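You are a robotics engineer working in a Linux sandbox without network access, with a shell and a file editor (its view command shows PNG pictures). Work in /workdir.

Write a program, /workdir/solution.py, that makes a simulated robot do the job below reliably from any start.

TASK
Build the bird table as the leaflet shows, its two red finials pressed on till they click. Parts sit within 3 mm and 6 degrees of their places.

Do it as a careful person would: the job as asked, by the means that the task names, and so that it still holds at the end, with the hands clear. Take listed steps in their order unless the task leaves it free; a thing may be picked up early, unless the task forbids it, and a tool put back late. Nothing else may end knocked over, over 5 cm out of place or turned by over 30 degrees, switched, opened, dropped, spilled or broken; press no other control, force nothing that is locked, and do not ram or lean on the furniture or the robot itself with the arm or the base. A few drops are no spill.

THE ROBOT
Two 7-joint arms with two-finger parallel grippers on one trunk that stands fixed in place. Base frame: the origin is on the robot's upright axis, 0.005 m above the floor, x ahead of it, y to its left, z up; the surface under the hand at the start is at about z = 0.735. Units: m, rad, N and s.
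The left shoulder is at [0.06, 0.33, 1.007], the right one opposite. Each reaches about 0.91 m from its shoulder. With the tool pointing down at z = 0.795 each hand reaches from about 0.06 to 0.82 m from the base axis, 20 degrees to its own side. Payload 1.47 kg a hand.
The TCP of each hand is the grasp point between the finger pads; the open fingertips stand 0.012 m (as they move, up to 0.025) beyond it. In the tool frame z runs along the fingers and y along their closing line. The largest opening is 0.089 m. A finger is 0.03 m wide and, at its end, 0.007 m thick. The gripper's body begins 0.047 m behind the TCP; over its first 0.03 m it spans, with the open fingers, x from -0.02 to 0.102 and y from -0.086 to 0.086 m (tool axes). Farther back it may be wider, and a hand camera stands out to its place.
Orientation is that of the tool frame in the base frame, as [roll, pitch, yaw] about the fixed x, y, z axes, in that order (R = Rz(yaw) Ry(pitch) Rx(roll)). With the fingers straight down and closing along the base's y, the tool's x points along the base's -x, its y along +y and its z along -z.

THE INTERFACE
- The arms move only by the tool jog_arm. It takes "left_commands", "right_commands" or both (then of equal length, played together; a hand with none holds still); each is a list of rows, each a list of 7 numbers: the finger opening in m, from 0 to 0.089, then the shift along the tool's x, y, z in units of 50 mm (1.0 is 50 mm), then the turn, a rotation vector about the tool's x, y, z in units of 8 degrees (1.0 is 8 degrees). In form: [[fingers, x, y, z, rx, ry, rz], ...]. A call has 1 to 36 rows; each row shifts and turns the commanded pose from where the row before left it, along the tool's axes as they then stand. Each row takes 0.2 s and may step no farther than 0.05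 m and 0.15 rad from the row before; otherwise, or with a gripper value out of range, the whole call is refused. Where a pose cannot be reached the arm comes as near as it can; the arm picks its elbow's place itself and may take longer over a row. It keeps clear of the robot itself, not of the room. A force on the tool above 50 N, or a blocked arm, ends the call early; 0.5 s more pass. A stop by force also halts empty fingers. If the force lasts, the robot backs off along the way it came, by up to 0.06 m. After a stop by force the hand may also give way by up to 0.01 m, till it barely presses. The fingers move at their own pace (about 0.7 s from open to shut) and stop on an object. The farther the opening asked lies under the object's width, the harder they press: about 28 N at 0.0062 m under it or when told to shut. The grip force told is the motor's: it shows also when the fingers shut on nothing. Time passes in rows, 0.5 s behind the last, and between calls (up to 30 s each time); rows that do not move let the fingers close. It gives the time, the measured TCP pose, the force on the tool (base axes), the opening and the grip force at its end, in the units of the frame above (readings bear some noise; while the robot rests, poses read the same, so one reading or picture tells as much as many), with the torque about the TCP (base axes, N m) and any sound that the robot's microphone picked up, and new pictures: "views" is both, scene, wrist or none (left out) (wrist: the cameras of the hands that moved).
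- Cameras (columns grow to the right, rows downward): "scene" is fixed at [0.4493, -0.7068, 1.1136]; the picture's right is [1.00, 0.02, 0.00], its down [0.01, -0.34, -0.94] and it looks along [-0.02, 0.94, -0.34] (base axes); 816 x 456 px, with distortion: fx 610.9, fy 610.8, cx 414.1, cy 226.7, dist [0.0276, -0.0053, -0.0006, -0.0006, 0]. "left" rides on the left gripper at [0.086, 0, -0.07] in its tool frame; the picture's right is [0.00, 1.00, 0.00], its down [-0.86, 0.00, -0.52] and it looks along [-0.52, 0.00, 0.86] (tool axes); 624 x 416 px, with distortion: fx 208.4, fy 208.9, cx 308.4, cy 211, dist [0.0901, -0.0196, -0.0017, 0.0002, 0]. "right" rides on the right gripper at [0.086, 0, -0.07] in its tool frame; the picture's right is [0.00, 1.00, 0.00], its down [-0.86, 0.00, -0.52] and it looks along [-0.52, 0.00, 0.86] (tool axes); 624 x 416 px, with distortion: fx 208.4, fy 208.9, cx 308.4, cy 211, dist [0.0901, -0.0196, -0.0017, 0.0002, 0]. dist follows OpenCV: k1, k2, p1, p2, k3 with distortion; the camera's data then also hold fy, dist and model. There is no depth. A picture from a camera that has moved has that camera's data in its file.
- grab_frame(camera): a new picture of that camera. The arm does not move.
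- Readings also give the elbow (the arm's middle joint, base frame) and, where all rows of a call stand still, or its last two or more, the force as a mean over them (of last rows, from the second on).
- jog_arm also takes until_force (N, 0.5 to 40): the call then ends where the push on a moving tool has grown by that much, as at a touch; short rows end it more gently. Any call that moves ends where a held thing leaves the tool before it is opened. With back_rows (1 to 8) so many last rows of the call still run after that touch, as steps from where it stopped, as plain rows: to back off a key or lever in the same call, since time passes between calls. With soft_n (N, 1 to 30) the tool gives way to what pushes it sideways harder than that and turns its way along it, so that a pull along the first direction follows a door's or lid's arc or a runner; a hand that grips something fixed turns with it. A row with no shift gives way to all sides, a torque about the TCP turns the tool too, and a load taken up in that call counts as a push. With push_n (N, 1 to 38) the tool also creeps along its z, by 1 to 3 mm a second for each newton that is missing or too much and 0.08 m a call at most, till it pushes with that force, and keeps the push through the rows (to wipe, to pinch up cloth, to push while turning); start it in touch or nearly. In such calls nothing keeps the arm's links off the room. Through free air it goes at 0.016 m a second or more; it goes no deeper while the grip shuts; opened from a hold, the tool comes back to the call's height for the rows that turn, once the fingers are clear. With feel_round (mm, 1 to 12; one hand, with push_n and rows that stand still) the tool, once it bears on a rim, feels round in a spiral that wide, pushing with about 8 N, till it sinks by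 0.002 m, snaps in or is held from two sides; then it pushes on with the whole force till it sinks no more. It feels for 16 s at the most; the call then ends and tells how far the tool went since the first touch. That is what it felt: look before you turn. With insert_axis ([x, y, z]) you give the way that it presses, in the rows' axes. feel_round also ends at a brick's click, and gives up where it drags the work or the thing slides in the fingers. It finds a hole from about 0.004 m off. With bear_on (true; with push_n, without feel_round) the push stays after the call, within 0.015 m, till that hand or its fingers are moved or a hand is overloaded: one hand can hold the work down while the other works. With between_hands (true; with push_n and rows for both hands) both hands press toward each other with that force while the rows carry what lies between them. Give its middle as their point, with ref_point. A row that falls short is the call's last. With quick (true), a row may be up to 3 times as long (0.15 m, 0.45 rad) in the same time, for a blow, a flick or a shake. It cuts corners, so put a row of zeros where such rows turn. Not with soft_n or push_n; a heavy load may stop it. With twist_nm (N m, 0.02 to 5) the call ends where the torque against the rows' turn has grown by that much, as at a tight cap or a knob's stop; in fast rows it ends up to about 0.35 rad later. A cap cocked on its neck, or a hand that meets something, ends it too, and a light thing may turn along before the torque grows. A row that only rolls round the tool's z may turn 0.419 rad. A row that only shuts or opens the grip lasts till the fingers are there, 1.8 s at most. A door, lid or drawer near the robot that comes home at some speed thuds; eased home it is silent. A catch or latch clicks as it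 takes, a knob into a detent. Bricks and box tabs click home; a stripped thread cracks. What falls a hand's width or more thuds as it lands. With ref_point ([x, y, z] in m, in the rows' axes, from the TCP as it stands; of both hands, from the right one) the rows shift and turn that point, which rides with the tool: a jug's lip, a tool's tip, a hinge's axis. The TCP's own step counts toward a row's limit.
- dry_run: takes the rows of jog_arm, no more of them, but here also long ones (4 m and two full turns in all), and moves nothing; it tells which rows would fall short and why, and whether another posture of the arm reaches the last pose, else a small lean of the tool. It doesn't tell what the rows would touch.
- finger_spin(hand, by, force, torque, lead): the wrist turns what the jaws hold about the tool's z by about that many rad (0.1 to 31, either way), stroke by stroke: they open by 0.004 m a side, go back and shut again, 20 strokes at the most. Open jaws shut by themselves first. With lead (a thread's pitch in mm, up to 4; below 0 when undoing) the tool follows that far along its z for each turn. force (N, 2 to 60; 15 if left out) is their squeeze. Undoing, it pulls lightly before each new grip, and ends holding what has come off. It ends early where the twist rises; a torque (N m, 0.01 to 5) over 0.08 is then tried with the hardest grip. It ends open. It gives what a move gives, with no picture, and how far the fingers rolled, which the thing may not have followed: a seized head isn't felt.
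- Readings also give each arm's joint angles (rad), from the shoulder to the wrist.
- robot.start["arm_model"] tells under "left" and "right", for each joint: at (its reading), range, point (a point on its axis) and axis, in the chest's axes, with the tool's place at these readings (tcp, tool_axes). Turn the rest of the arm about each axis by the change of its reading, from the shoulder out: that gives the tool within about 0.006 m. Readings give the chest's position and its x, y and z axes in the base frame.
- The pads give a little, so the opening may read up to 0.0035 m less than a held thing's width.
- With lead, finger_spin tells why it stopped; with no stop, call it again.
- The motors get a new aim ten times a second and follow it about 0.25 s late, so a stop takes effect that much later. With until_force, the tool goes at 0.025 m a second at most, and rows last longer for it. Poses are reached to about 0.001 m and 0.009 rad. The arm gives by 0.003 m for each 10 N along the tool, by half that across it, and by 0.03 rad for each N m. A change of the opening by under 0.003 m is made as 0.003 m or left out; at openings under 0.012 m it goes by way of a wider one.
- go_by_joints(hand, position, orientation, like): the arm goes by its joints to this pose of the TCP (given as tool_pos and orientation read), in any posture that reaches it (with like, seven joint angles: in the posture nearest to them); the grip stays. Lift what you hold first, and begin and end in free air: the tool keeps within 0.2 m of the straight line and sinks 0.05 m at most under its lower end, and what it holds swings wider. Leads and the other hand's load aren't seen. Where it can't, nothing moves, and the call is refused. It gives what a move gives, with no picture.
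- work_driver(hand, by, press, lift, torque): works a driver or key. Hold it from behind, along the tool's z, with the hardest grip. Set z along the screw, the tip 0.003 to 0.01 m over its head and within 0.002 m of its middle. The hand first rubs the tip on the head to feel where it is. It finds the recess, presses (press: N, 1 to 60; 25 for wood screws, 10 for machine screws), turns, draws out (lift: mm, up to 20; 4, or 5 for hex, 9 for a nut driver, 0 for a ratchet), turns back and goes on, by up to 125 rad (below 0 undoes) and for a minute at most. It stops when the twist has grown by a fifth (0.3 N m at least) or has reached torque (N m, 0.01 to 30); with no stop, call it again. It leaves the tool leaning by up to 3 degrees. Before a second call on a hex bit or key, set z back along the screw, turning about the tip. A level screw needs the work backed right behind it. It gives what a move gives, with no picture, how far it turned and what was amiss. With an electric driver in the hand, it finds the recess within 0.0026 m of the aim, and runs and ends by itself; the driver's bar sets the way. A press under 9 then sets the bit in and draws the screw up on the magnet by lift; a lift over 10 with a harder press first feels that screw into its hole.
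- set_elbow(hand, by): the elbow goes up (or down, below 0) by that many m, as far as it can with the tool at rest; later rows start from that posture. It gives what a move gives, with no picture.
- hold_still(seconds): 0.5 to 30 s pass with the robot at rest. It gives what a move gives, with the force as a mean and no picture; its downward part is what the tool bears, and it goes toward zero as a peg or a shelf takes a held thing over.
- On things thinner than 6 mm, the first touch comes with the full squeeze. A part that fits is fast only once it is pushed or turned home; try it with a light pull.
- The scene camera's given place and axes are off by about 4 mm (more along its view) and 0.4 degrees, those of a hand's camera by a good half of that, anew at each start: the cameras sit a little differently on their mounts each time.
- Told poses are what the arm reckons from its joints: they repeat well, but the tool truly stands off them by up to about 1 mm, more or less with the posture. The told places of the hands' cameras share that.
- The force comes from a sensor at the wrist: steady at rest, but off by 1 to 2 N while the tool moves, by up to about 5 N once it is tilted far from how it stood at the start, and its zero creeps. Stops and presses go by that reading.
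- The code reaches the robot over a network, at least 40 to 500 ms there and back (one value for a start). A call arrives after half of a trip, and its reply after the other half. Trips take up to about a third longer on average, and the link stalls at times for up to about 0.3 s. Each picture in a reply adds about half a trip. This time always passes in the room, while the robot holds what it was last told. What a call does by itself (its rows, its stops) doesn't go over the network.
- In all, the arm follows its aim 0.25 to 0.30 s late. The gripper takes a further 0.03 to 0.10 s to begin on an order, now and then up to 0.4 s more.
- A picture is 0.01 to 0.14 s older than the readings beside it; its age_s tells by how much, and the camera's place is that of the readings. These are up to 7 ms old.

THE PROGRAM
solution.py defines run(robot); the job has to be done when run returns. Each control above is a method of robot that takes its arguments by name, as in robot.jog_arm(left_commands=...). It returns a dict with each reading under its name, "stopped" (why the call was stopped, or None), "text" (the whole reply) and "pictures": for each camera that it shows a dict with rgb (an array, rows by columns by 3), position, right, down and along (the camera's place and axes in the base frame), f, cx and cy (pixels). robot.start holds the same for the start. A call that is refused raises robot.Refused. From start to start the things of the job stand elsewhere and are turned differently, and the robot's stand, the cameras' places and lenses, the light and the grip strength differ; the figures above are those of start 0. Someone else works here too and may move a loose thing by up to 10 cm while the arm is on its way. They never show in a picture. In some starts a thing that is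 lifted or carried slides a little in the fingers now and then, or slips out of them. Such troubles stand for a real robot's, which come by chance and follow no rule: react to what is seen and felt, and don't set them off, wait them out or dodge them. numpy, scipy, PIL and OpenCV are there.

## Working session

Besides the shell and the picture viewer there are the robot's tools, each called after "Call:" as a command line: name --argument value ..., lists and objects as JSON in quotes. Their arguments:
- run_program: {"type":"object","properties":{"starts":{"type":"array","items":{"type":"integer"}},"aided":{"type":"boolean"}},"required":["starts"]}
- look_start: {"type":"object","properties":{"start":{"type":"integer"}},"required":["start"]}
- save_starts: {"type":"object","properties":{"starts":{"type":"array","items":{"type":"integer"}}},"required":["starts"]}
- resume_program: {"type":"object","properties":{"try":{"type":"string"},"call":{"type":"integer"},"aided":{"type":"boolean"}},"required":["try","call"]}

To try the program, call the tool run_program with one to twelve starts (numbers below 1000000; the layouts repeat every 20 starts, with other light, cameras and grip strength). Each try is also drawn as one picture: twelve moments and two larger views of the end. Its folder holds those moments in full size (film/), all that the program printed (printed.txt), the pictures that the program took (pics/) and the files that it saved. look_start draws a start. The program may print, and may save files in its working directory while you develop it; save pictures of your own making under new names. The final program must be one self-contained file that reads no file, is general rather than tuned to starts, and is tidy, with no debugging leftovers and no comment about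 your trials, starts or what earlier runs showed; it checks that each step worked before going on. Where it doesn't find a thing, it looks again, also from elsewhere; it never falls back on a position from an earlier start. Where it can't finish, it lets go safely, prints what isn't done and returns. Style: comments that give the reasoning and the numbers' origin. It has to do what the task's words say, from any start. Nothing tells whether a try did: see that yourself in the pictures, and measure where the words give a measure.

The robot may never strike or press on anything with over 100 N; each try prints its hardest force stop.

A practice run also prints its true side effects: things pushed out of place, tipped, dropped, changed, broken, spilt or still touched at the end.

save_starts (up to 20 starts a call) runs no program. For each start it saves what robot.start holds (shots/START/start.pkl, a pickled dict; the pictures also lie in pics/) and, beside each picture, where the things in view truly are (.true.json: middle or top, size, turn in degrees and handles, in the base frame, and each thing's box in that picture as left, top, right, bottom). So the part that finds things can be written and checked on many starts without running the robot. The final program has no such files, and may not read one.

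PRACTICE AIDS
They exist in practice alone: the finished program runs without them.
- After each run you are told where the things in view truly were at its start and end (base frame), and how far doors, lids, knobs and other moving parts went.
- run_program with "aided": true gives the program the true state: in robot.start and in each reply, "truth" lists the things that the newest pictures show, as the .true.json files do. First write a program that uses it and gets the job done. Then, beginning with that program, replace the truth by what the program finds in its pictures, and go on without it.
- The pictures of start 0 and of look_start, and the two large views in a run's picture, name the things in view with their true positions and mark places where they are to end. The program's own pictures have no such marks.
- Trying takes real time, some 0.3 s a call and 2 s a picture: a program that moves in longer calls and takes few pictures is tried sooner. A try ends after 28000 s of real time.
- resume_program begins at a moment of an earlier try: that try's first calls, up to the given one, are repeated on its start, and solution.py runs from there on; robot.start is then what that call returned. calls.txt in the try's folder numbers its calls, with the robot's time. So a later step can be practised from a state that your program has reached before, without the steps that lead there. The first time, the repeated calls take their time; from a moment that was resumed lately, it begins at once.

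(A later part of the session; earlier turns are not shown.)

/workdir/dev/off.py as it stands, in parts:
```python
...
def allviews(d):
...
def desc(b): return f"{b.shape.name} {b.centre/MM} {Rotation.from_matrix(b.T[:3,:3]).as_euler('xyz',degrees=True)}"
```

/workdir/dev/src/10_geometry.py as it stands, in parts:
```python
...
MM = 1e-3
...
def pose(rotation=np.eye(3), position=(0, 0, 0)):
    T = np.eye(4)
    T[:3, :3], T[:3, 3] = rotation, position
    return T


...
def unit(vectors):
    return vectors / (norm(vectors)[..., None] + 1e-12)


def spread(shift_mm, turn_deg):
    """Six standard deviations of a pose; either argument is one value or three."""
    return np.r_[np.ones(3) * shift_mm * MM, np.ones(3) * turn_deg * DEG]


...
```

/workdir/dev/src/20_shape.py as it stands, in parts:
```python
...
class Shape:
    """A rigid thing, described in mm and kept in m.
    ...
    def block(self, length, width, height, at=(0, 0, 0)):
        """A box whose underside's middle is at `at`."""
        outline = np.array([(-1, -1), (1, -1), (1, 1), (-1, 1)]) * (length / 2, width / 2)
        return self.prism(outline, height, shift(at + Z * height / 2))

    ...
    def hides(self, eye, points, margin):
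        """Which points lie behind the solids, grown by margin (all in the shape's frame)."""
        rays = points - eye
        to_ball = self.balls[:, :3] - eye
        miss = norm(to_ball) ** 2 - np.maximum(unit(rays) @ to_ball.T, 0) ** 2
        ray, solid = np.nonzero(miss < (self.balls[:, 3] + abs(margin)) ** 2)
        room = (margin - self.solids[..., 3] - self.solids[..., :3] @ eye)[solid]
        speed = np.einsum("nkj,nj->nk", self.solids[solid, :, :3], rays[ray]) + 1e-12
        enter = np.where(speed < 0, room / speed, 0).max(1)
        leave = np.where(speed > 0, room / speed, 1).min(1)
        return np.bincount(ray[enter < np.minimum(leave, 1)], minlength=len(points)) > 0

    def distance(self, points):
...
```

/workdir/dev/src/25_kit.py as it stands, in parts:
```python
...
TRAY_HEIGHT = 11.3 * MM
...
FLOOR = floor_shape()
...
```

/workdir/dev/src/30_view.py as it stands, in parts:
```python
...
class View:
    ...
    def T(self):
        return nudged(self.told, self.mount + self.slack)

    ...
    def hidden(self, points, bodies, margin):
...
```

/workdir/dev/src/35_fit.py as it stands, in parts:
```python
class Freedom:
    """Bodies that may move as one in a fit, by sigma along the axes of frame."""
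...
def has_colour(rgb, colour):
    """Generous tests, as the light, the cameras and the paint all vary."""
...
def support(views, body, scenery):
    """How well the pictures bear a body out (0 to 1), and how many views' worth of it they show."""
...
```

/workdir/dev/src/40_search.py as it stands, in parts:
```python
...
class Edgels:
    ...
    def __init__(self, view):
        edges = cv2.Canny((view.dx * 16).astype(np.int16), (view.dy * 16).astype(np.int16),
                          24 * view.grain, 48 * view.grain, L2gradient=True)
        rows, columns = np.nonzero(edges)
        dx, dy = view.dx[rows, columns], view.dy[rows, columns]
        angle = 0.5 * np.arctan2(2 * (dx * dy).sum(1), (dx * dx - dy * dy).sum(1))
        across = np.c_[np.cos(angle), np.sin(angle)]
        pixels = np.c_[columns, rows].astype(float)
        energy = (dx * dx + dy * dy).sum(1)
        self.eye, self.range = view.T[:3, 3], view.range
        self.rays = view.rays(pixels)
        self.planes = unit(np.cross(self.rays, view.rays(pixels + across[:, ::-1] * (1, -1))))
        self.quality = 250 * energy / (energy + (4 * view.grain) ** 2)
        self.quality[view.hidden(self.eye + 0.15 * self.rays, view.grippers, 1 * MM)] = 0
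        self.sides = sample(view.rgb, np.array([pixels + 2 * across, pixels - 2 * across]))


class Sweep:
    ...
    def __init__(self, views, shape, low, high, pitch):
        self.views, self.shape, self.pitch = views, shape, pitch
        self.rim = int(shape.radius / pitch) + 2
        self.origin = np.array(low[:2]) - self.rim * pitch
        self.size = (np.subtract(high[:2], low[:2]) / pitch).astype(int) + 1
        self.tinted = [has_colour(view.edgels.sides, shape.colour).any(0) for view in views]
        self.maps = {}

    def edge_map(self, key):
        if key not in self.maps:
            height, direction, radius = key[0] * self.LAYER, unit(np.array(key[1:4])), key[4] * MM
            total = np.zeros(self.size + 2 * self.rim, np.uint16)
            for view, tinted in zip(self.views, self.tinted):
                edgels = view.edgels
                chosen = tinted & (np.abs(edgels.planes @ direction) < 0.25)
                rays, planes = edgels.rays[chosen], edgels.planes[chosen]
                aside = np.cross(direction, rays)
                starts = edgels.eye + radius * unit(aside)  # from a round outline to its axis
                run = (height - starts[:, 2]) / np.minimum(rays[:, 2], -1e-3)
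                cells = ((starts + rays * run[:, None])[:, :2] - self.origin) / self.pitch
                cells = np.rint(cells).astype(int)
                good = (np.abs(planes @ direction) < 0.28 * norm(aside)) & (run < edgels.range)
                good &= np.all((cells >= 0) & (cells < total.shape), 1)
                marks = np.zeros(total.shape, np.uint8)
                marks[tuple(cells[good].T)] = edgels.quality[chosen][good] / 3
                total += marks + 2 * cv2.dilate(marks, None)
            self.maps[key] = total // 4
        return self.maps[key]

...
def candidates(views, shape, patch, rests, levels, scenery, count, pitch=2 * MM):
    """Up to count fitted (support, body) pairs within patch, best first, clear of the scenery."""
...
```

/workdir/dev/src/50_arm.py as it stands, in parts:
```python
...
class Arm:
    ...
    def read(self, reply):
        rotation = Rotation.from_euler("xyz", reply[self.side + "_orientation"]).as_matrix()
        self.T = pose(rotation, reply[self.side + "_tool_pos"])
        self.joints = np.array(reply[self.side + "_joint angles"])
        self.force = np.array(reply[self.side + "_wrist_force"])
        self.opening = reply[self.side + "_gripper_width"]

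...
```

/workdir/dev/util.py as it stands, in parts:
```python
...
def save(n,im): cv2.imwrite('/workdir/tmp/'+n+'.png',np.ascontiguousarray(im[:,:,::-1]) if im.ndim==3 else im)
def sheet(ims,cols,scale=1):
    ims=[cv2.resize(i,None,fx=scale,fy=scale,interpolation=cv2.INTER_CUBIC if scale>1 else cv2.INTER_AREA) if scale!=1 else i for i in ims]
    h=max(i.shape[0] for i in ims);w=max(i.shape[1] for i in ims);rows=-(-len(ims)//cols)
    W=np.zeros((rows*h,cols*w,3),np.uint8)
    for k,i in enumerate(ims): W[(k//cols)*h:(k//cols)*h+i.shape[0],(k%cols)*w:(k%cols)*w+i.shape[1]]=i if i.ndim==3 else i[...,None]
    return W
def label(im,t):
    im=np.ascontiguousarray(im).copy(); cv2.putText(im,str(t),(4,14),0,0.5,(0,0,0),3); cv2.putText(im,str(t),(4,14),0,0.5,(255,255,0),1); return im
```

View /workdir/start0/pics/000_scene.png

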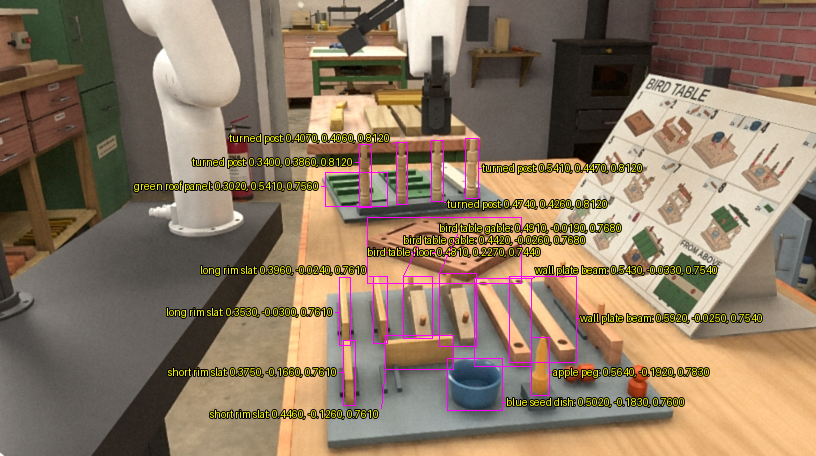

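```bash
cd /workdir/dev; cat > t2.py <<'EOF'
from off import *
R,rig,V=allviews('007_start'+sys.argv[1])
save('a',sheet([label(v.rgb,i) for i,v in enumerate(V[:16])],4,0.6))
for t in R[0][2]['truth']: print(t)
EOF
python t2.py 27 | cut -c1-400
```

```text
{'name': 'bird table floor', 'centre': [0.537, 0.089, 0.749], 'size': [0.2, 0.15, 0.018], 'yaw': -165.0, 'tilt': 0, 'foot_top_z': [0.74, 0.758]}
{'name': 'long rim slat', 'centre': [0.382, -0.192, 0.766], 'size': [0.124, 0.008, 0.03], 'yaw': -82.0, 'tilt': 0, 'foot_top_z': [0.751, 0.781]}
{'name': 'short rim slat', 'centre': [0.402, -0.328, 0.766], 'size': [0.074, 0.008, 0.03], 'yaw': -82.0, 'tilt': 0, 'foot_top_z': [0.751, 0.781]}
{'name': 'long rim slat', 'centre': [0.425, -0.186, 0.766], 'size': [0.124, 0.008, 0.03], 'yaw': -82.0, 'tilt': 0, 'foot_top_z': [0.751, 0.781]}
{'name': 'short rim slat', 'centre': [0.468, -0.329, 0.766], 'size': [0.074, 0.008, 0.03], 'yaw': 98.0, 'tilt': 0, 'foot_top_z': [0.751, 0.781]}
{'name': 'blue seed dish', 'centre': [0.53, -0.373, 0.765], 'size': [0.054, 0.053, 0.026], 'yaw': -55.0, 'tilt': 0, 'foot_top_z': [0.751, 0.778]}
{'name': 'apple peg', 'centre': [0.591, -0.356, 0.788], 'size': [0.016, 0.016, 0.071], 'yaw': -82.0, 'tilt': 0, 'foot_top_z': [0.752, 0.823]}
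{'name': 'turned post', 'centre': [0.384, 0.215, 0.817], 'size': [0.02, 0.02, 0.13], 'yaw': -72.0, 'tilt': 0, 'foot_top_z': [0.752, 0.882]}
{'name': 'turned post', 'centre': [0.45, 0.237, 0.817], 'size': [0.02, 0.02, 0.13], 'yaw': -72.0, 'tilt': 0, 'foot_top_z': [0.752, 0.882]}
{'name': 'turned post', 'centre': [0.517, 0.259, 0.817], 'size': [0.02, 0.02, 0.13], 'yaw': -72.0, 'tilt': 0, 'foot_top_z': [0.752, 0.882]}
{'name': 'turned post', 'centre': [0.583, 0.281, 0.817], 'size': [0.02, 0.02, 0.13], 'yaw': -72.0, 'tilt': 0, 'foot_top_z': [0.752, 0.882]}
{'name': 'wall plate beam', 'centre': [0.572, -0.197, 0.759], 'size': [0.192, 0.018, 0.016], 'yaw': -82.0, 'tilt': 0, 'foot_top_z': [0.751, 0.767]}
{'name': 'bird table gable', 'centre': [0.471, -0.189, 0.773], 'size': [0.018, 0.14, 0.043], 'yaw': 8.0, 'tilt': 0, 'foot_top_z': [0.751, 0.795]}
{'name': 'green roof panel', 'centre': [0.338, 0.402, 0.761], 'size': [0.216, 0.092, 0.02], 'yaw': -68.0, 'tilt': 0, 'foot_top_z': [0.751, 0.771]}
{'name': 'wall plate beam', 'centre': [0.621, -0.19, 0.759], 'size': [0.192, 0.018, 0.016], 'yaw': -82.0, 'tilt': 0, 'foot_top_z': [0.751, 0.767]}
{'name': 'bird table gable', 'centre': [0.52, -0.182, 0.773], 'size': [0.018, 0.14, 0.043], 'yaw': 8.0, 'tilt': 0, 'foot_top_z': [0.751, 0.795]}
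```

View /workdir/tmp/a.png

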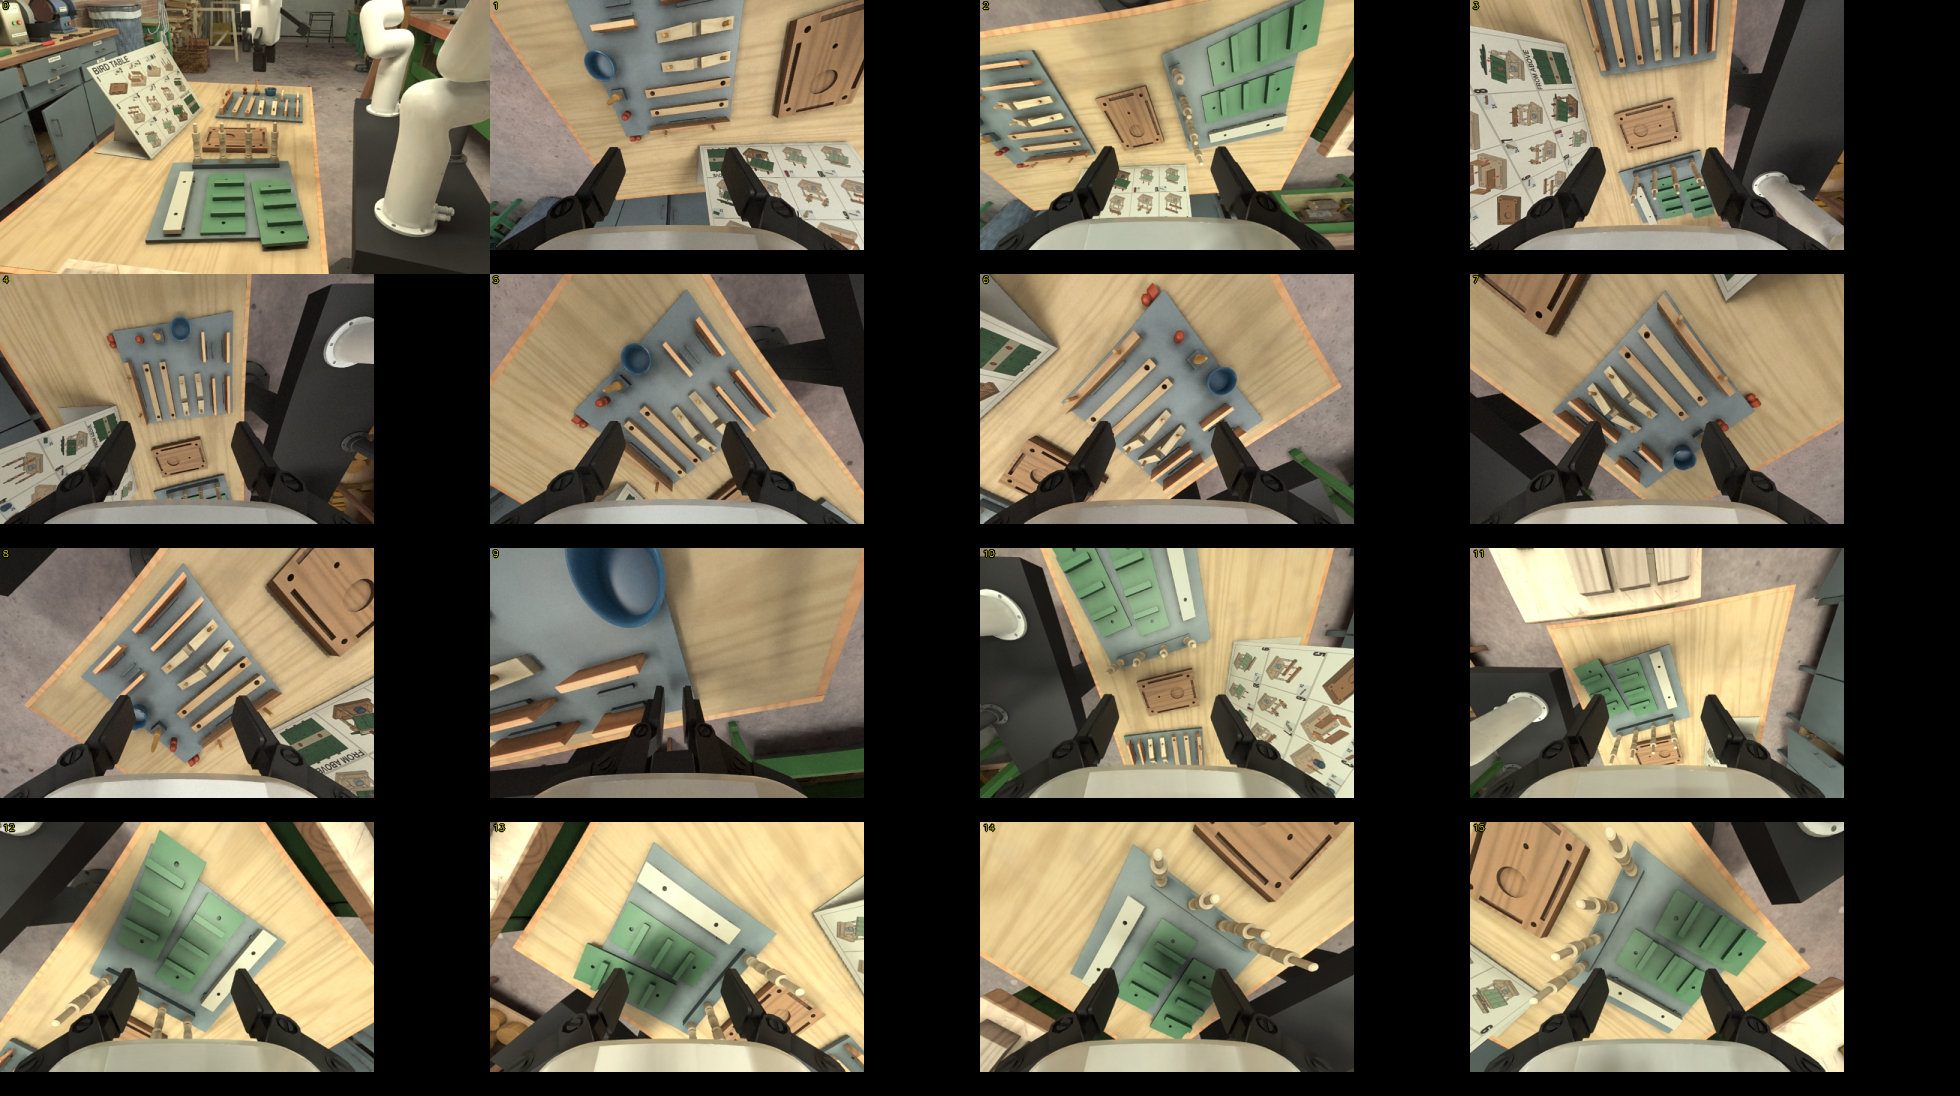

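```bash
cd /workdir/dev; python - <<'EOF'
import re
p='src/40_search.py'; s=open(p).read()
s=s.replace('''        self.eye, self.range = view.T[:3, 3], view.range
        self.rays = view.rays(pixels)
        self.planes = unit(np.cross(self.rays, view.rays(pixels + across[:, ::-1] * (1, -1))))
        self.quality = 250 * energy / (energy + (4 * view.grain) ** 2)
        self.quality[view.hidden(self.eye + 0.15 * self.rays, view.grippers, 1 * MM)] = 0
''','''        rays = view.rays(pixels)
        planes = unit(np.cross(rays, view.rays(pixels + across[:, ::-1] * (1, -1))))
        self.rays, self.planes = rays @ view.T[:3, :3], planes @ view.T[:3, :3]  # camera's axes
        self.quality = 250 * energy / (energy + (4 * view.grain) ** 2)
        self.quality[view.hidden(view.T[:3, 3] + 0.15 * rays, view.grippers, 1 * MM)] = 0
''')
s=s.replace('''        self.tinted = [has_colour(view.edgels.sides, shape.colour).any(0) for view in views]
        self.maps = {}
''','''        self.maps, self.edgels = {}, []
        for view in views:
            edgels, back = view.edgels, view.T[:3, :3].T
            tinted = has_colour(edgels.sides, shape.colour).any(0) & (edgels.quality > 0)
            self.edgels.append((view.T[:3, 3], view.range, edgels.rays[tinted] @ back,
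                                edgels.planes[tinted] @ back, edgels.quality[tinted]))
''')
s=s.replace('''            for view, tinted in zip(self.views, self.tinted):
                edgels = view.edgels
                chosen = tinted & (np.abs(edgels.planes @ direction) < 0.25)
                rays, planes = edgels.rays[chosen], edgels.planes[chosen]
                aside = np.cross(direction, rays)
                starts = edgels.eye + radius * unit(aside)  # from a round outline to its axis
''','''            for eye, farthest, rays, planes, quality in self.edgels:
                chosen = np.abs(planes @ direction) < 0.25
                rays, planes = rays[chosen], planes[chosen]
                aside = rays @ np.cross(direction, np.eye(3))
                starts = eye + radius * unit(aside)  # from a round outline to its axis
''')
s=s.replace("(run < edgels.range)","(run < farthest)").replace("edgels.quality[chosen][good] / 3","quality[chosen][good] / 3")
open(p,'w').write(s)
EOF
cat > t3.py <<'EOF'
from off import *
SLAB=Shape("tray","grey",[Z]).block(329.6,299.6,11.3)
for d in sys.argv[1:]:
    R,rig,V=allviews('00[67]_start'+d); tr=R[0][2]['truth']
    wide=[V[i] for i in (0,1,2,3,4,10,11)]
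    t=time.time(); patch=((0.25,-0.55),(0.85,0.85))
    print('==',d,tr[0]['centre'],tr[0]['yaw'])
    C=candidates(wide,FLOOR,patch,[pose()],0.735+np.arange(-1,3)*TRAY_HEIGHT*0.75,[],2,4*MM)
    fl=C[0][1]; print([round(s,2) for s,b in C],desc(fl),round(time.time()-t,1))
    fit(wide,[Freedom([fl],spread(10,(0.3,0.3,5)))],[],4,True); print(desc(fl),support(wide,fl,[]))
    z=fl.T[2,3]; B=[fl]
    for i in range(2):
        C=candidates(wide,SLAB,patch,[pose()],[z],B,2,4*MM); B.append(C[0][1])
        print([round(s,2) for s,b in C],desc(C[0][1]),round(time.time()-t,1))
    W=[V[i] for i in (0,1,2,3,4,5,6,7,8,10,11,12,13,14,15)]
    fit(W,[Freedom([b],spread(10,(0.3,0.3,5))) for b in B],B,8,True)
    for b in B: print(desc(b),np.array(support(W,b,B)))
    print({k:m/spread(1,1) for k,m in rig.mounts.items()},round(time.time()-t,1))
EOF
python t3.py 21 22 23 24 25 26 > /tmp/o1 & python t3.py 27 28 29 30 31 32 >/tmp/o2; wait; cat /tmp/o1 /tmp/o2 | sed 's/np.float64//g'
```

```text
== 21 [0.489, 0.17, 0.757] 120.0
[(0.82), (0.82), (0.74), (0.74)] floor [500.02 170.35 752.08] [  0.1    0.22 119.64] 1.5
floor [500.45 171.44 751.28] [  0.08   0.21 119.65] ((0.8247566815309696), (1.0))
[(0.31), (0.17)] tray [ 542.85 -115.87  751.13] [ -0.08   0.05 103.04] 1.7
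[(0.42), (0.38)] tray [429.71 455.9  747.74] [ -0.46   0.84 103.67] 1.9
floor [501.75 176.49 754.94] [ -0.08  -0.01 119.56] [0.82 0.92]
tray [ 537.91 -118.83  759.77] [  0.11  -0.34 103.2 ] [0.23 0.96]
tray [423.49 422.99 766.51] [ -0.25   2.13 103.88] [0.41 1.  ]
{'scene': array([-0.3 ,  2.  ,  3.53,  0.36, -0.02,  0.12]), 'left': array([0., 0., 0., 0., 0., 0.]), 'right': array([0., 0., 0., 0., 0., 0.])} 2.0
== 22 [0.54, 0.213, 0.741] -84.0
[(0.56), (0.55), (0.52), (0.52)] floor [546.25 215.8  743.17] [  0.1    0.12 -83.09] 1.3
floor [548.04 213.23 741.21] [  0.15   0.07 -83.18] ((0.5614598920405445), (1.0))
[(0.39), (0.37)] tray [528.17 481.15 732.39] [-0.41 -0.34 89.88] 1.5
[(0.24), (0.22)] tray [520.18 -68.57 736.95] [-0.12 -0.27  0.82] 1.7
floor [549.21 215.83 744.41] [  0.49  -0.01 -83.3 ] [0.58 0.95]
tray [531.31 482.48 734.29] [-0.85 -0.28 89.94] [0.4  0.98]
tray [ 535.27 -107.15  723.98] [-0.04  0.8   0.71] [0.24 0.86]
{'scene': array([-0.77,  0.1 , -3.55,  0.13, -0.08,  0.22]), 'left': array([0., 0., 0., 0., 0., 0.]), 'right': array([0., 0., 0., 0., 0., 0.])} 1.8
== 23 [0.549, 0.126, 0.739] -171.0
[(0.57), (0.56), (0.54), (0.52)] floor [555.   118.27 746.06] [   0.03   -0.26 -170.5 ] 1.2
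floor [554.72 119.62 746.32] [   0.04   -0.26 -170.48] ((0.5628638840794382), (1.0))
[(0.65), (0.52)] tray [527.88 441.6  739.18] [-0.47  0.17 -0.46] 1.4
== 27 [0.537, 0.089, 0.749] -165.0
[(0.72), (0.72), (0.7), (0.69)] floor [541.7   83.03 760.04] [   0.36    0.07 -164.64] 1.5
floor [541.87  82.54 759.5 ] [   0.38    0.07 -164.64] ((0.7251072227634752), (1.0))
[(0.56), (0.51)] tray [468.17 353.93 754.55] [ 0.33  2.38 18.8 ] 1.7
[(0.48), (0.43)] tray [ 526.88 -265.78  753.68] [ 0.37 -1.33 98.03] 1.9
floor [541.95  82.85 759.72] [   0.39    0.09 -164.64] [0.72 1.  ]
tray [468.2  354.84 754.78] [ 0.38  2.51 18.82] [0.56 1.  ]
tray [ 527.92 -271.8   751.38] [ 0.26 -1.3  98.11] [0.48 0.64]
{'scene': array([-0.03,  0.04, -0.47, -0.01, -0.01,  0.01]), 'left': array([0., 0., 0., 0., 0., 0.]), 'right': array([0., 0., 0., 0., 0., 0.])} 2.0
== 28 [0.655, 0.054, 0.742] 19.0
[(0.64), (0.64), (0.61), (0.61)] floor [658.41  52.32 740.78] [ 0.39 -0.3  18.75] 1.5
floor [659.37  48.59 737.95] [ 0.33 -0.22 18.59] ((0.651147132305951), (1.0))
[(0.52), (0.47)] tray [674.42 369.68 732.16] [ -0.57   0.45 169.95] 1.7
[(0.46), (0.36)] tray [ 500.62 -223.51  732.13] [ -0.21  -0.28 166.42] 1.9
floor [659.07  48.23 739.34] [ 0.25 -0.01 18.69] [0.65 1.  ]
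tray [673.09 360.72 729.99] [ -1.16   0.8  170.42] [0.58 1.  ]
tray [ 499.91 -229.05  732.81] [  0.01  -0.33 166.5 ] [0.47 0.98]
{'scene': array([-0.29,  0.5 , -1.22,  0.06,  0.01, -0.15]), 'left': array([0., 0., 0., 0., 0., 0.]), 'right': array([0., 0., 0., 0., 0., 0.])} 2.0
== 29 [0.616, 0.059, 0.75] 30.0
[(0.51), (0.5), (0.45), (0.44)] floor [612.74  73.3  751.82] [ 0.26 -0.21 30.17] 1.4
floor [613.87  71.41 750.86] [ 0.25 -0.2  30.03] ((0.5197959877345483), (1.0))
[(0.48), (0.48)] tray [562.48 352.74 749.78] [-0.58  0.24  3.49] 1.6
[(0.4), (0.32)] tray [ 552.05 -233.14  744.73] [ 0.1  -1.65 91.99] 1.8
floor [613.48  71.99 750.73] [ 0.25 -0.13 30.08] [0.53 0.99]
tray [560.69 355.09 750.76] [-0.52  0.42  3.46] [0.49 1.  ]
tray [ 556.91 -246.49  739.98] [-0.23 -1.61 91.95] [0.45 0.97]
{'scene': array([-0.3 , -0.09, -0.98, -0.03,  0.01, -0.07]), 'left': array([0., 0., 0., 0., 0., 0.]), 'right': array([0., 0., 0., 0., 0., 0.])} 2.0
== 30 [0.657, 0.235, 0.74] -172.0
[(0.54), (0.52), (0.5), (0.48)] floor [670.97 229.15 738.12] [   0.6     0.29 -171.44] 1.0
floor [667.95 233.47 742.3 ] [   0.54    0.21 -171.52] ((0.5378256172831666), (1.0))
[(0.52), (0.44)] tray [562.04 488.51 739.7 ] [-0.82 -0.11  5.81] 1.2
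[(0.15), (0.1)] tray [846.48 632.45 738.55] [-0.44  0.35 96.85] 1.3
floor [665.58 236.63 741.57] [   0.39    0.23 -171.68] [0.54 1.  ]
tray [573.16 482.1  731.31] [-1.16  0.33  5.38] [0.66 0.85]
tray [847.18 632.61 737.4 ] [-0.73  0.42 96.1 ] [0.16 0.9 ]
{'scene': array([ 0.48, -0.53, -1.07, -0.05, -0.03,  0.23]), 'left': array([0., 0., 0., 0., 0., 0.]), 'right': array([0., 0., 0., 0., 0., 0.])} 1.5
== 31 [0.599, 0.115, 0.758] 85.0
[(0.67), (0.66), (0.6), (0.58)] floor [592.9  123.17 753.18] [-0.06  0.12 84.94] 0.9
floor [592.74 122.05 753.83] [-0.06  0.15 84.93] ((0.6701616431521314), (1.0))
[(0.31), (0.31)] tray [ 551.26 -174.07  751.75] [-0.22  1.2  94.18] 1.1
[(0.33), (0.29)] tray [508.79 418.62 749.57] [-1.61  0.81  7.29] 1.2
floor [592.72 121.57 753.78] [-0.03  0.12 84.94] [0.67 0.98]
tray [ 551.09 -175.26  752.  ] [-0.15  1.22 94.13] [0.32 1.  ]
tray [508.44 425.3  748.28] [-1.64  0.66  7.39] [0.32 0.98]
{'scene': array([ 0.11,  0.01, -0.45,  0.01,  0.  ,  0.06]), 'left': array([0., 0., 0., 0., 0., 0.]), 'right': array([0., 0., 0., 0., 0., 0.])} 1.4
== 32 [0.573, 0.258, 0.752] 79.0
[(0.86), (0.86), (0.79), (0.78)] floor [579.48 265.39 754.36] [-0.4  -0.18 78.49] 0.9
floor [579.29 264.74 755.06] [-0.41 -0.15 78.48] ((0.8554221868987808), (1.0))
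[(0.5), (0.42)] tray [514.59 -34.46 749.28] [-0.06  0.19  8.67] 1.1
[(0.74), (0.6)] tray [429.96 538.14 752.78] [ 0.3  -0.47  8.26] 1.2
floor [579.76 265.09 755.07] [-0.53 -0.14 78.52] [0.86 1.  ]
tray [515.28 -33.86 748.94] [-0.03  0.05  8.83] [0.49 1.  ]
tray [430.95 530.49 754.42] [ 0.38 -0.06  8.4 ] [0.67 0.91]
{'scene': array([-0.28, -0.14,  0.57,  0.01,  0.03, -0.15]), 'left': array([0., 0., 0., 0., 0., 0.]), 'right': array([0., 0., 0., 0., 0., 0.])} 1.4Traceback (most recent call last):
  File "/workdir/dev/t3.py", line 13, in <module>
    C=candidates(wide,SLAB,patch,[pose()],[z],B,2,4*MM); B.append(C[0][1])
                                                                  ~^^^
IndexError: list index out of range
```

```bash
cd /workdir/dev; python - <<'EOF'
p='src/20_shape.py'; s=open(p).read()
s=s.replace('''        return np.bincount(ray[enter < np.minimum(leave, 1)], minlength=len(points)) > 0
''','''        hit = (enter > 0) & (enter < np.minimum(leave, 1))  # a camera looks out of its own case
        return np.bincount(ray[hit], minlength=len(points)) > 0
''')
open(p,'w').write(s)
EOF
python t3.py 21 22 23 24 25 26 > /tmp/o1 & python t3.py 27 28 29 30 31 32 >/tmp/o2; wait; cat /tmp/o1 /tmp/o2 | sed 's/np.float64//g; s/array//g'
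```

```text
== 21 [0.489, 0.17, 0.757] 120.0
[(0.58), (0.52), (0.22), (0.22)] floor [488.8  171.12 757.17] [  0.05  -0.35 119.83] 1.9
floor [489.1 169.9 758.5] [  0.06  -0.1  119.94] ((0.7330045153283313), (5.183034969236418))
[(0.5), (0.42)] tray [ 554.65 -125.45  755.56] [-0.43  1.13 13.27] 2.2
[(0.48), (0.33)] tray [434.2  453.19 754.84] [ 0.11  0.24 15.3 ] 2.4
floor [489.37 169.84 757.47] [  0.05   0.02 119.95] [0.83 8.67]
tray [ 554.32 -125.96  753.23] [-0.08  0.09 13.33] [0.63 7.93]
tray [434.18 452.95 753.  ] [-0.03  0.05 15.18] [0.51 6.88]
{'scene': ([-0.73, -2.61, -7.52,  0.06, -0.46,  0.14]), 'left': ([-1.29,  0.93,  1.82, -0.08,  0.2 , -0.11]), 'right': ([ 1.22,  0.3 ,  2.38, -0.09, -0.04, -0.28])} 2.8
== 22 [0.54, 0.213, 0.741] -84.0
[(0.42), (0.38), (0.31), (0.28)] floor [538.43 213.92 740.95] [  0.59  -1.38 -84.63] 1.7
floor [540.9  212.62 741.78] [  0.25  -0.5  -84.01] ((0.615747536129136), (4.975645033878881))
[(0.53), (0.5)] tray [533.67 500.93 738.81] [-0.07  0.75 -0.75] 2.0
[(0.5), (0.42)] tray [510.51 -67.15 736.56] [0.31 0.28 0.45] 2.3
floor [540.51 213.58 740.31] [  0.1   -0.01 -83.88] [0.74 9.64]
tray [532.1  501.41 736.61] [ 0.09 -0.21 -0.75] [0.65 6.65]
tray [509.98 -66.87 735.84] [ 0.03 -0.08  0.5 ] [0.56 7.94]
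{'scene': ([-3.84, -1.27, -5.36, -0.24,  0.5 , -0.11]), 'left': ([-0.48,  0.04,  4.27, -0.08, -0.13, -0.11]), 'right': ([-2.49,  1.12,  1.04, -0.04, -0.05,  0.12])} 2.6
== 23 [0.549, 0.126, 0.739] -171.0
[(0.5), (0.45), (0.32), (0.29)] floor [551.03 126.46 737.68] [   1.67    1.34 -171.24] 2.0
floor [549.66 125.86 741.76] [   0.36    0.53 -171.14] ((0.7172253551341667), (4.871382636655948))
[(0.58), (0.54)] tray [524.68 450.35 738.85] [ 0.65  1.14 -0.91] 2.3
[(0.54), (0.33)] tray [ 469.21 -169.49  735.03] [ -0.72  -0.78 174.58] 2.5
floor [549.08 125.83 738.81] [   0.04    0.12 -171.02] [0.79 8.47]
tray [523.34 450.98 734.71] [-0.14  0.02 -0.92] [0.72 6.61]
tray [ 468.76 -170.12  733.93] [ -0.15   0.12 174.67] [0.62 7.35]
{'scene': ([ -5.18,   0.53, -16.22,   0.53,   0.74,   0.12]), 'left': ([-0.69, -1.16,  2.41, -0.04, -0.3 ,  0.16]), 'right': ([ 0.18,  1.17,  5.23, -0.01,  0.16, -0.13])} 2.8
== 24 [0.639, 0.059, 0.754] 143.0
[(0.52), (0.5), (0.46), (0.45)] floor [640.47  59.64 755.03] [  0.16   0.92 142.62] 1.8
floor [640.35  59.77 757.21] [ -0.13   0.27 143.02] ((0.7672238419434232), (4.511983293002287))
[(0.64), (0.59)] tray [ 546.39 -230.69  753.56] [ -0.2    0.66 166.16] 2.1
[(0.59), (0.42)] tray [700.9  375.95 752.86] [  0.1    0.37 168.55] 2.3
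floor [640.33  60.35 754.07] [ -0.21   0.07 143.14] [0.81 8.27]
tray [ 546.36 -230.72  749.6 ] [ -0.17   0.19 166.26] [0.64 6.69]
tray [700.99 376.1  751.17] [ -0.16   0.26 168.37] [0.64 6.57]
{'scene': ([-3.18, -3.17,  2.53, -0.49,  0.05,  0.43]), 'left': ([1.65, 1.83, 0.89, 0.07, 0.09, 0.14]), 'right': ([ 0.04,  1.02,  3.35,  0.11,  0.05, -0.07])} 2.8
== 25 [0.624, 0.32, 0.754] -9.0
[(0.65), (0.57), (0.3), (0.28)] floor [623.12 320.35 753.89] [ 1.14  0.24 -8.59] 1.6
floor [624.17 320.11 752.76] [ 0.38 -0.03 -8.74] ((0.7799918713783511), (3.87519474922929))
[(0.65), (0.64)] tray [611.43  17.24 748.5 ] [ 0.06 -0.1   9.48] 1.9
[(0.64), (0.53)] tray [518.4  642.42 749.35] [-0.06 -0.17 16.4 ] 2.0
floor [624.59 319.67 753.44] [ 0.06 -0.01 -8.82] [0.83 7.54]
tray [611.61  16.7  749.46] [ 0.02 -0.03  9.34] [0.66 7.49]
tray [518.6  642.3  749.59] [-0.02 -0.03 16.39] [0.72 6.15]
{'scene': ([ 1.27, -0.93,  1.21, -0.13, -0.11, -0.33]), 'left': ([ 0.43, -0.22, -1.18, -0.17,  0.02,  0.18]), 'right': ([-0.5 ,  1.1 ,  0.25, -0.18, -0.06,  0.14])} 2.3
== 26 [0.555, 0.181, 0.755] 21.0
[(0.57), (0.51), (0.22), (0.22)] floor [555.9  179.86 753.62] [ 0.12 -0.28 21.22] 1.3
floor [555.47 180.79 753.74] [ 0.02 -0.14 21.09] ((0.8264316866557057), (4.704180064308681))
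[(0.56), (0.48)] tray [ 488.79 -113.69  749.74] [ 0.07 -0.18  4.11] 1.6
[(0.55), (0.49)] tray [459.05 505.57 749.39] [  0.95  -0.05 178.15] 1.8
floor [555.2  180.76 752.7 ] [ 0.   -0.03 21.11] [0.84 8.28]
tray [ 489.15 -113.82  749.02] [-0.11 -0.06  4.15] [0.62 7.38]
tray [458.48 505.7  748.63] [  0.45  -0.16 178.15] [0.57 6.52]
{'scene': ([ 0.47, -0.77,  2.74, -0.06,  0.57,  0.09]), 'left': ([ 1.11, -2.06, -1.84, -0.11,  0.04, -0.08]), 'right': ([ 0.04,  0.24,  0.  ,  0.02,  0.26, -0.25])} 2.1
== 27 [0.537, 0.089, 0.749] -165.0
[(0.52), (0.47), (0.32), (0.31)] floor [535.98  88.18 746.26] [  -0.18    0.05 -165.22] 1.9
floor [536.39  88.63 749.78] [  -0.15   -0.08 -165.  ] ((0.7339940916875967), (5.035369774919614))
[(0.53), (0.35)] tray [458.81 372.12 745.45] [-0.31  0.62 18.48] 2.1
[(0.51), (0.45)] tray [ 533.52 -242.4   745.5 ] [0.06 0.11 8.14] 2.4
floor [536.44  88.55 751.31] [   0.02   -0.02 -165.  ] [0.79 7.99]
tray [458.08 372.44 747.64] [ 0.03  0.12 18.44] [0.66 7.13]
tray [ 533.64 -242.88  747.15] [0.02 0.12 8.21] [0.6  6.93]
{'scene': ([-3.06, 16.88,  3.01,  1.25,  0.33, -0.03]), 'left': ([ 0.63,  2.25, -5.27, -0.09,  0.16, -0.27]), 'right': ([ 1.42,  2.5 , -0.93,  0.03,  0.22, -0.29])} 2.7
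== 28 [0.655, 0.054, 0.742] 19.0
[(0.47), (0.42), (0.24), (0.23)] floor [654.36  55.15 741.68] [ 0.16 -0.03 18.66] 1.8
floor [654.18  53.3  740.62] [ 0.16  0.04 18.49] ((0.7657135562126782), (4.564756190539331))
[(0.58), (0.56)] tray [667.15 368.87 737.09] [ -0.08  -0.17 169.47] 2.1
[(0.56), (0.39)] tray [ 494.48 -217.34  736.08] [  0.01  -0.37 166.33] 2.3
floor [654.44  53.67 740.  ] [ 0.    0.04 18.53] [0.77 8.25]
tray [667.23 369.61 735.81] [  0.08   0.04 169.45] [0.67 6.68]
tray [ 494.75 -217.34  735.69] [  0.02  -0.02 166.49] [0.6  7.46]
{'scene': ([ 3.62,  2.93, -9.58,  0.09,  0.05, -0.03]), 'left': ([ 3.77, -0.24, -2.  , -0.01,  0.09, -0.07]), 'right': ([-1.97, -1.48,  1.55,  0.07,  0.17,  0.01])} 2.7
== 29 [0.616, 0.059, 0.75] 30.0
[(0.45), (0.43), (0.42), (0.39)] floor [615.94  60.3  746.96] [ 0.09  0.23 29.62] 1.9
floor [614.71  58.36 748.93] [ 0.07  0.22 29.53] ((0.7432964438054632), (4.77503336004737))
[(0.65), (0.61)] tray [566.79 355.02 743.58] [ 0.11 -0.08  3.82] 2.2
[(0.61), (0.57)] tray [ 565.62 -240.25  745.14] [0.14 0.24 0.29] 2.5
floor [615.36  58.35 749.11] [ 0.03  0.06 29.58] [0.79 8.53]
tray [567.08 355.42 744.66] [0.03 0.06 3.76] [0.65 7.17]
tray [ 566.19 -240.71  744.98] [0.03 0.13 0.34] [0.68 7.16]
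{'scene': ([-2.39,  0.07,  8.77,  0.07,  0.38, -0.16]), 'left': ([ 1.44, -0.59, -0.25, -0.04,  0.56,  0.23]), 'right': ([-0.06, -2.87, -3.18, -0.2 ,  0.09, -0.13])} 2.8
== 30 [0.657, 0.235, 0.74] -172.0
[(0.48), (0.47), (0.43), (0.42)] floor [652.91 235.19 741.22] [  -0.72   -1.58 -171.65] 1.5
floor [657.15 234.49 739.51] [  -0.02   -0.29 -171.66] ((0.69310079455324), (4.052065723030685))
[(0.52), (0.51)] tray [554.06 498.02 735.43] [-0.56  0.7   6.14] 1.7
[(0.51), (0.38)] tray [600.57 -84.01 736.83] [ 0.13 -0.13  6.93] 1.9
floor [657.12 234.36 740.42] [   0.06    0.06 -171.72] [0.8  7.74]
tray [553.73 497.98 736.37] [-0.03  0.06  5.95] [0.66 7.02]
tray [599.89 -84.98 736.19] [ 0.07 -0.16  6.9 ] [0.61 7.04]
{'scene': ([ 2.94,  0.32,  1.04, -0.13,  0.18,  0.16]), 'left': ([ 2.04,  2.11, -4.32, -0.15,  0.13, -0.09]), 'right': ([ 0.11, -0.69,  2.87, -0.12, -0.1 ,  0.02])} 2.2
== 31 [0.599, 0.115, 0.758] 85.0
[(0.66), (0.59), (0.51), (0.34)] floor [598.54 114.36 757.9 ] [-0.04 -0.46 85.19] 1.7
floor [598.15 114.47 757.64] [-0.08  0.02 84.91] ((0.8143426712514497), (4.4997990234216765))
[(0.51), (0.45)] tray [ 570.63 -187.67  753.85] [ 0.06 -0.03  4.41] 1.9
[(0.51), (0.27)] tray [516.08 420.41 753.82] [-0.56  0.07  7.04] 2.1
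floor [598.23 114.92 757.86] [-0.03 -0.05 84.92] [0.82 8.  ]
tray [ 570.16 -187.64  753.63] [-0.02  0.04  4.28] [0.61 7.07]
tray [516.34 421.18 754.24] [-0.25  0.12  7.15] [0.56 7.08]
{'scene': ([-1.33,  1.08, -5.37,  0.18,  0.42, -0.09]), 'left': ([ 1.13, -0.16, -2.59,  0.08, -0.01,  0.17]), 'right': ([ 0.85, -0.89,  3.17, -0.17, -0.  ,  0.13])} 2.4
== 32 [0.573, 0.258, 0.752] 79.0
[(0.51), (0.46), (0.38), (0.33)] floor [573.09 258.36 753.31] [ 1.24 -1.17 79.02] 1.8
floor [573.09 256.64 751.19] [ 0.28 -0.14 78.49] ((0.8332590068573393), (4.406390814317026))
[(0.61), (0.56)] tray [425.96 525.09 746.64] [-0.27 -0.2   8.37] 2.1
[(0.56), (0.37)] tray [508.86 -42.1  746.62] [0.22 0.14 8.22] 2.3
floor [573.19 257.08 750.49] [-0.03  0.03 78.48] [0.83 8.33]
tray [425.85 524.85 746.12] [-0.02 -0.07  8.29] [0.64 6.63]
tray [508.61 -42.21 746.52] [-0.07 -0.14  8.27] [0.61 7.69]
{'scene': ([-5.92,  1.71, -5.2 , -0.29,  0.05,  0.08]), 'left': ([ 0.42, -0.66, -3.17,  0.16, -0.03, -0.04]), 'right': ([-0.74, -1.11,  0.85,  0.06,  0.02, -0.27])} 2.6
```

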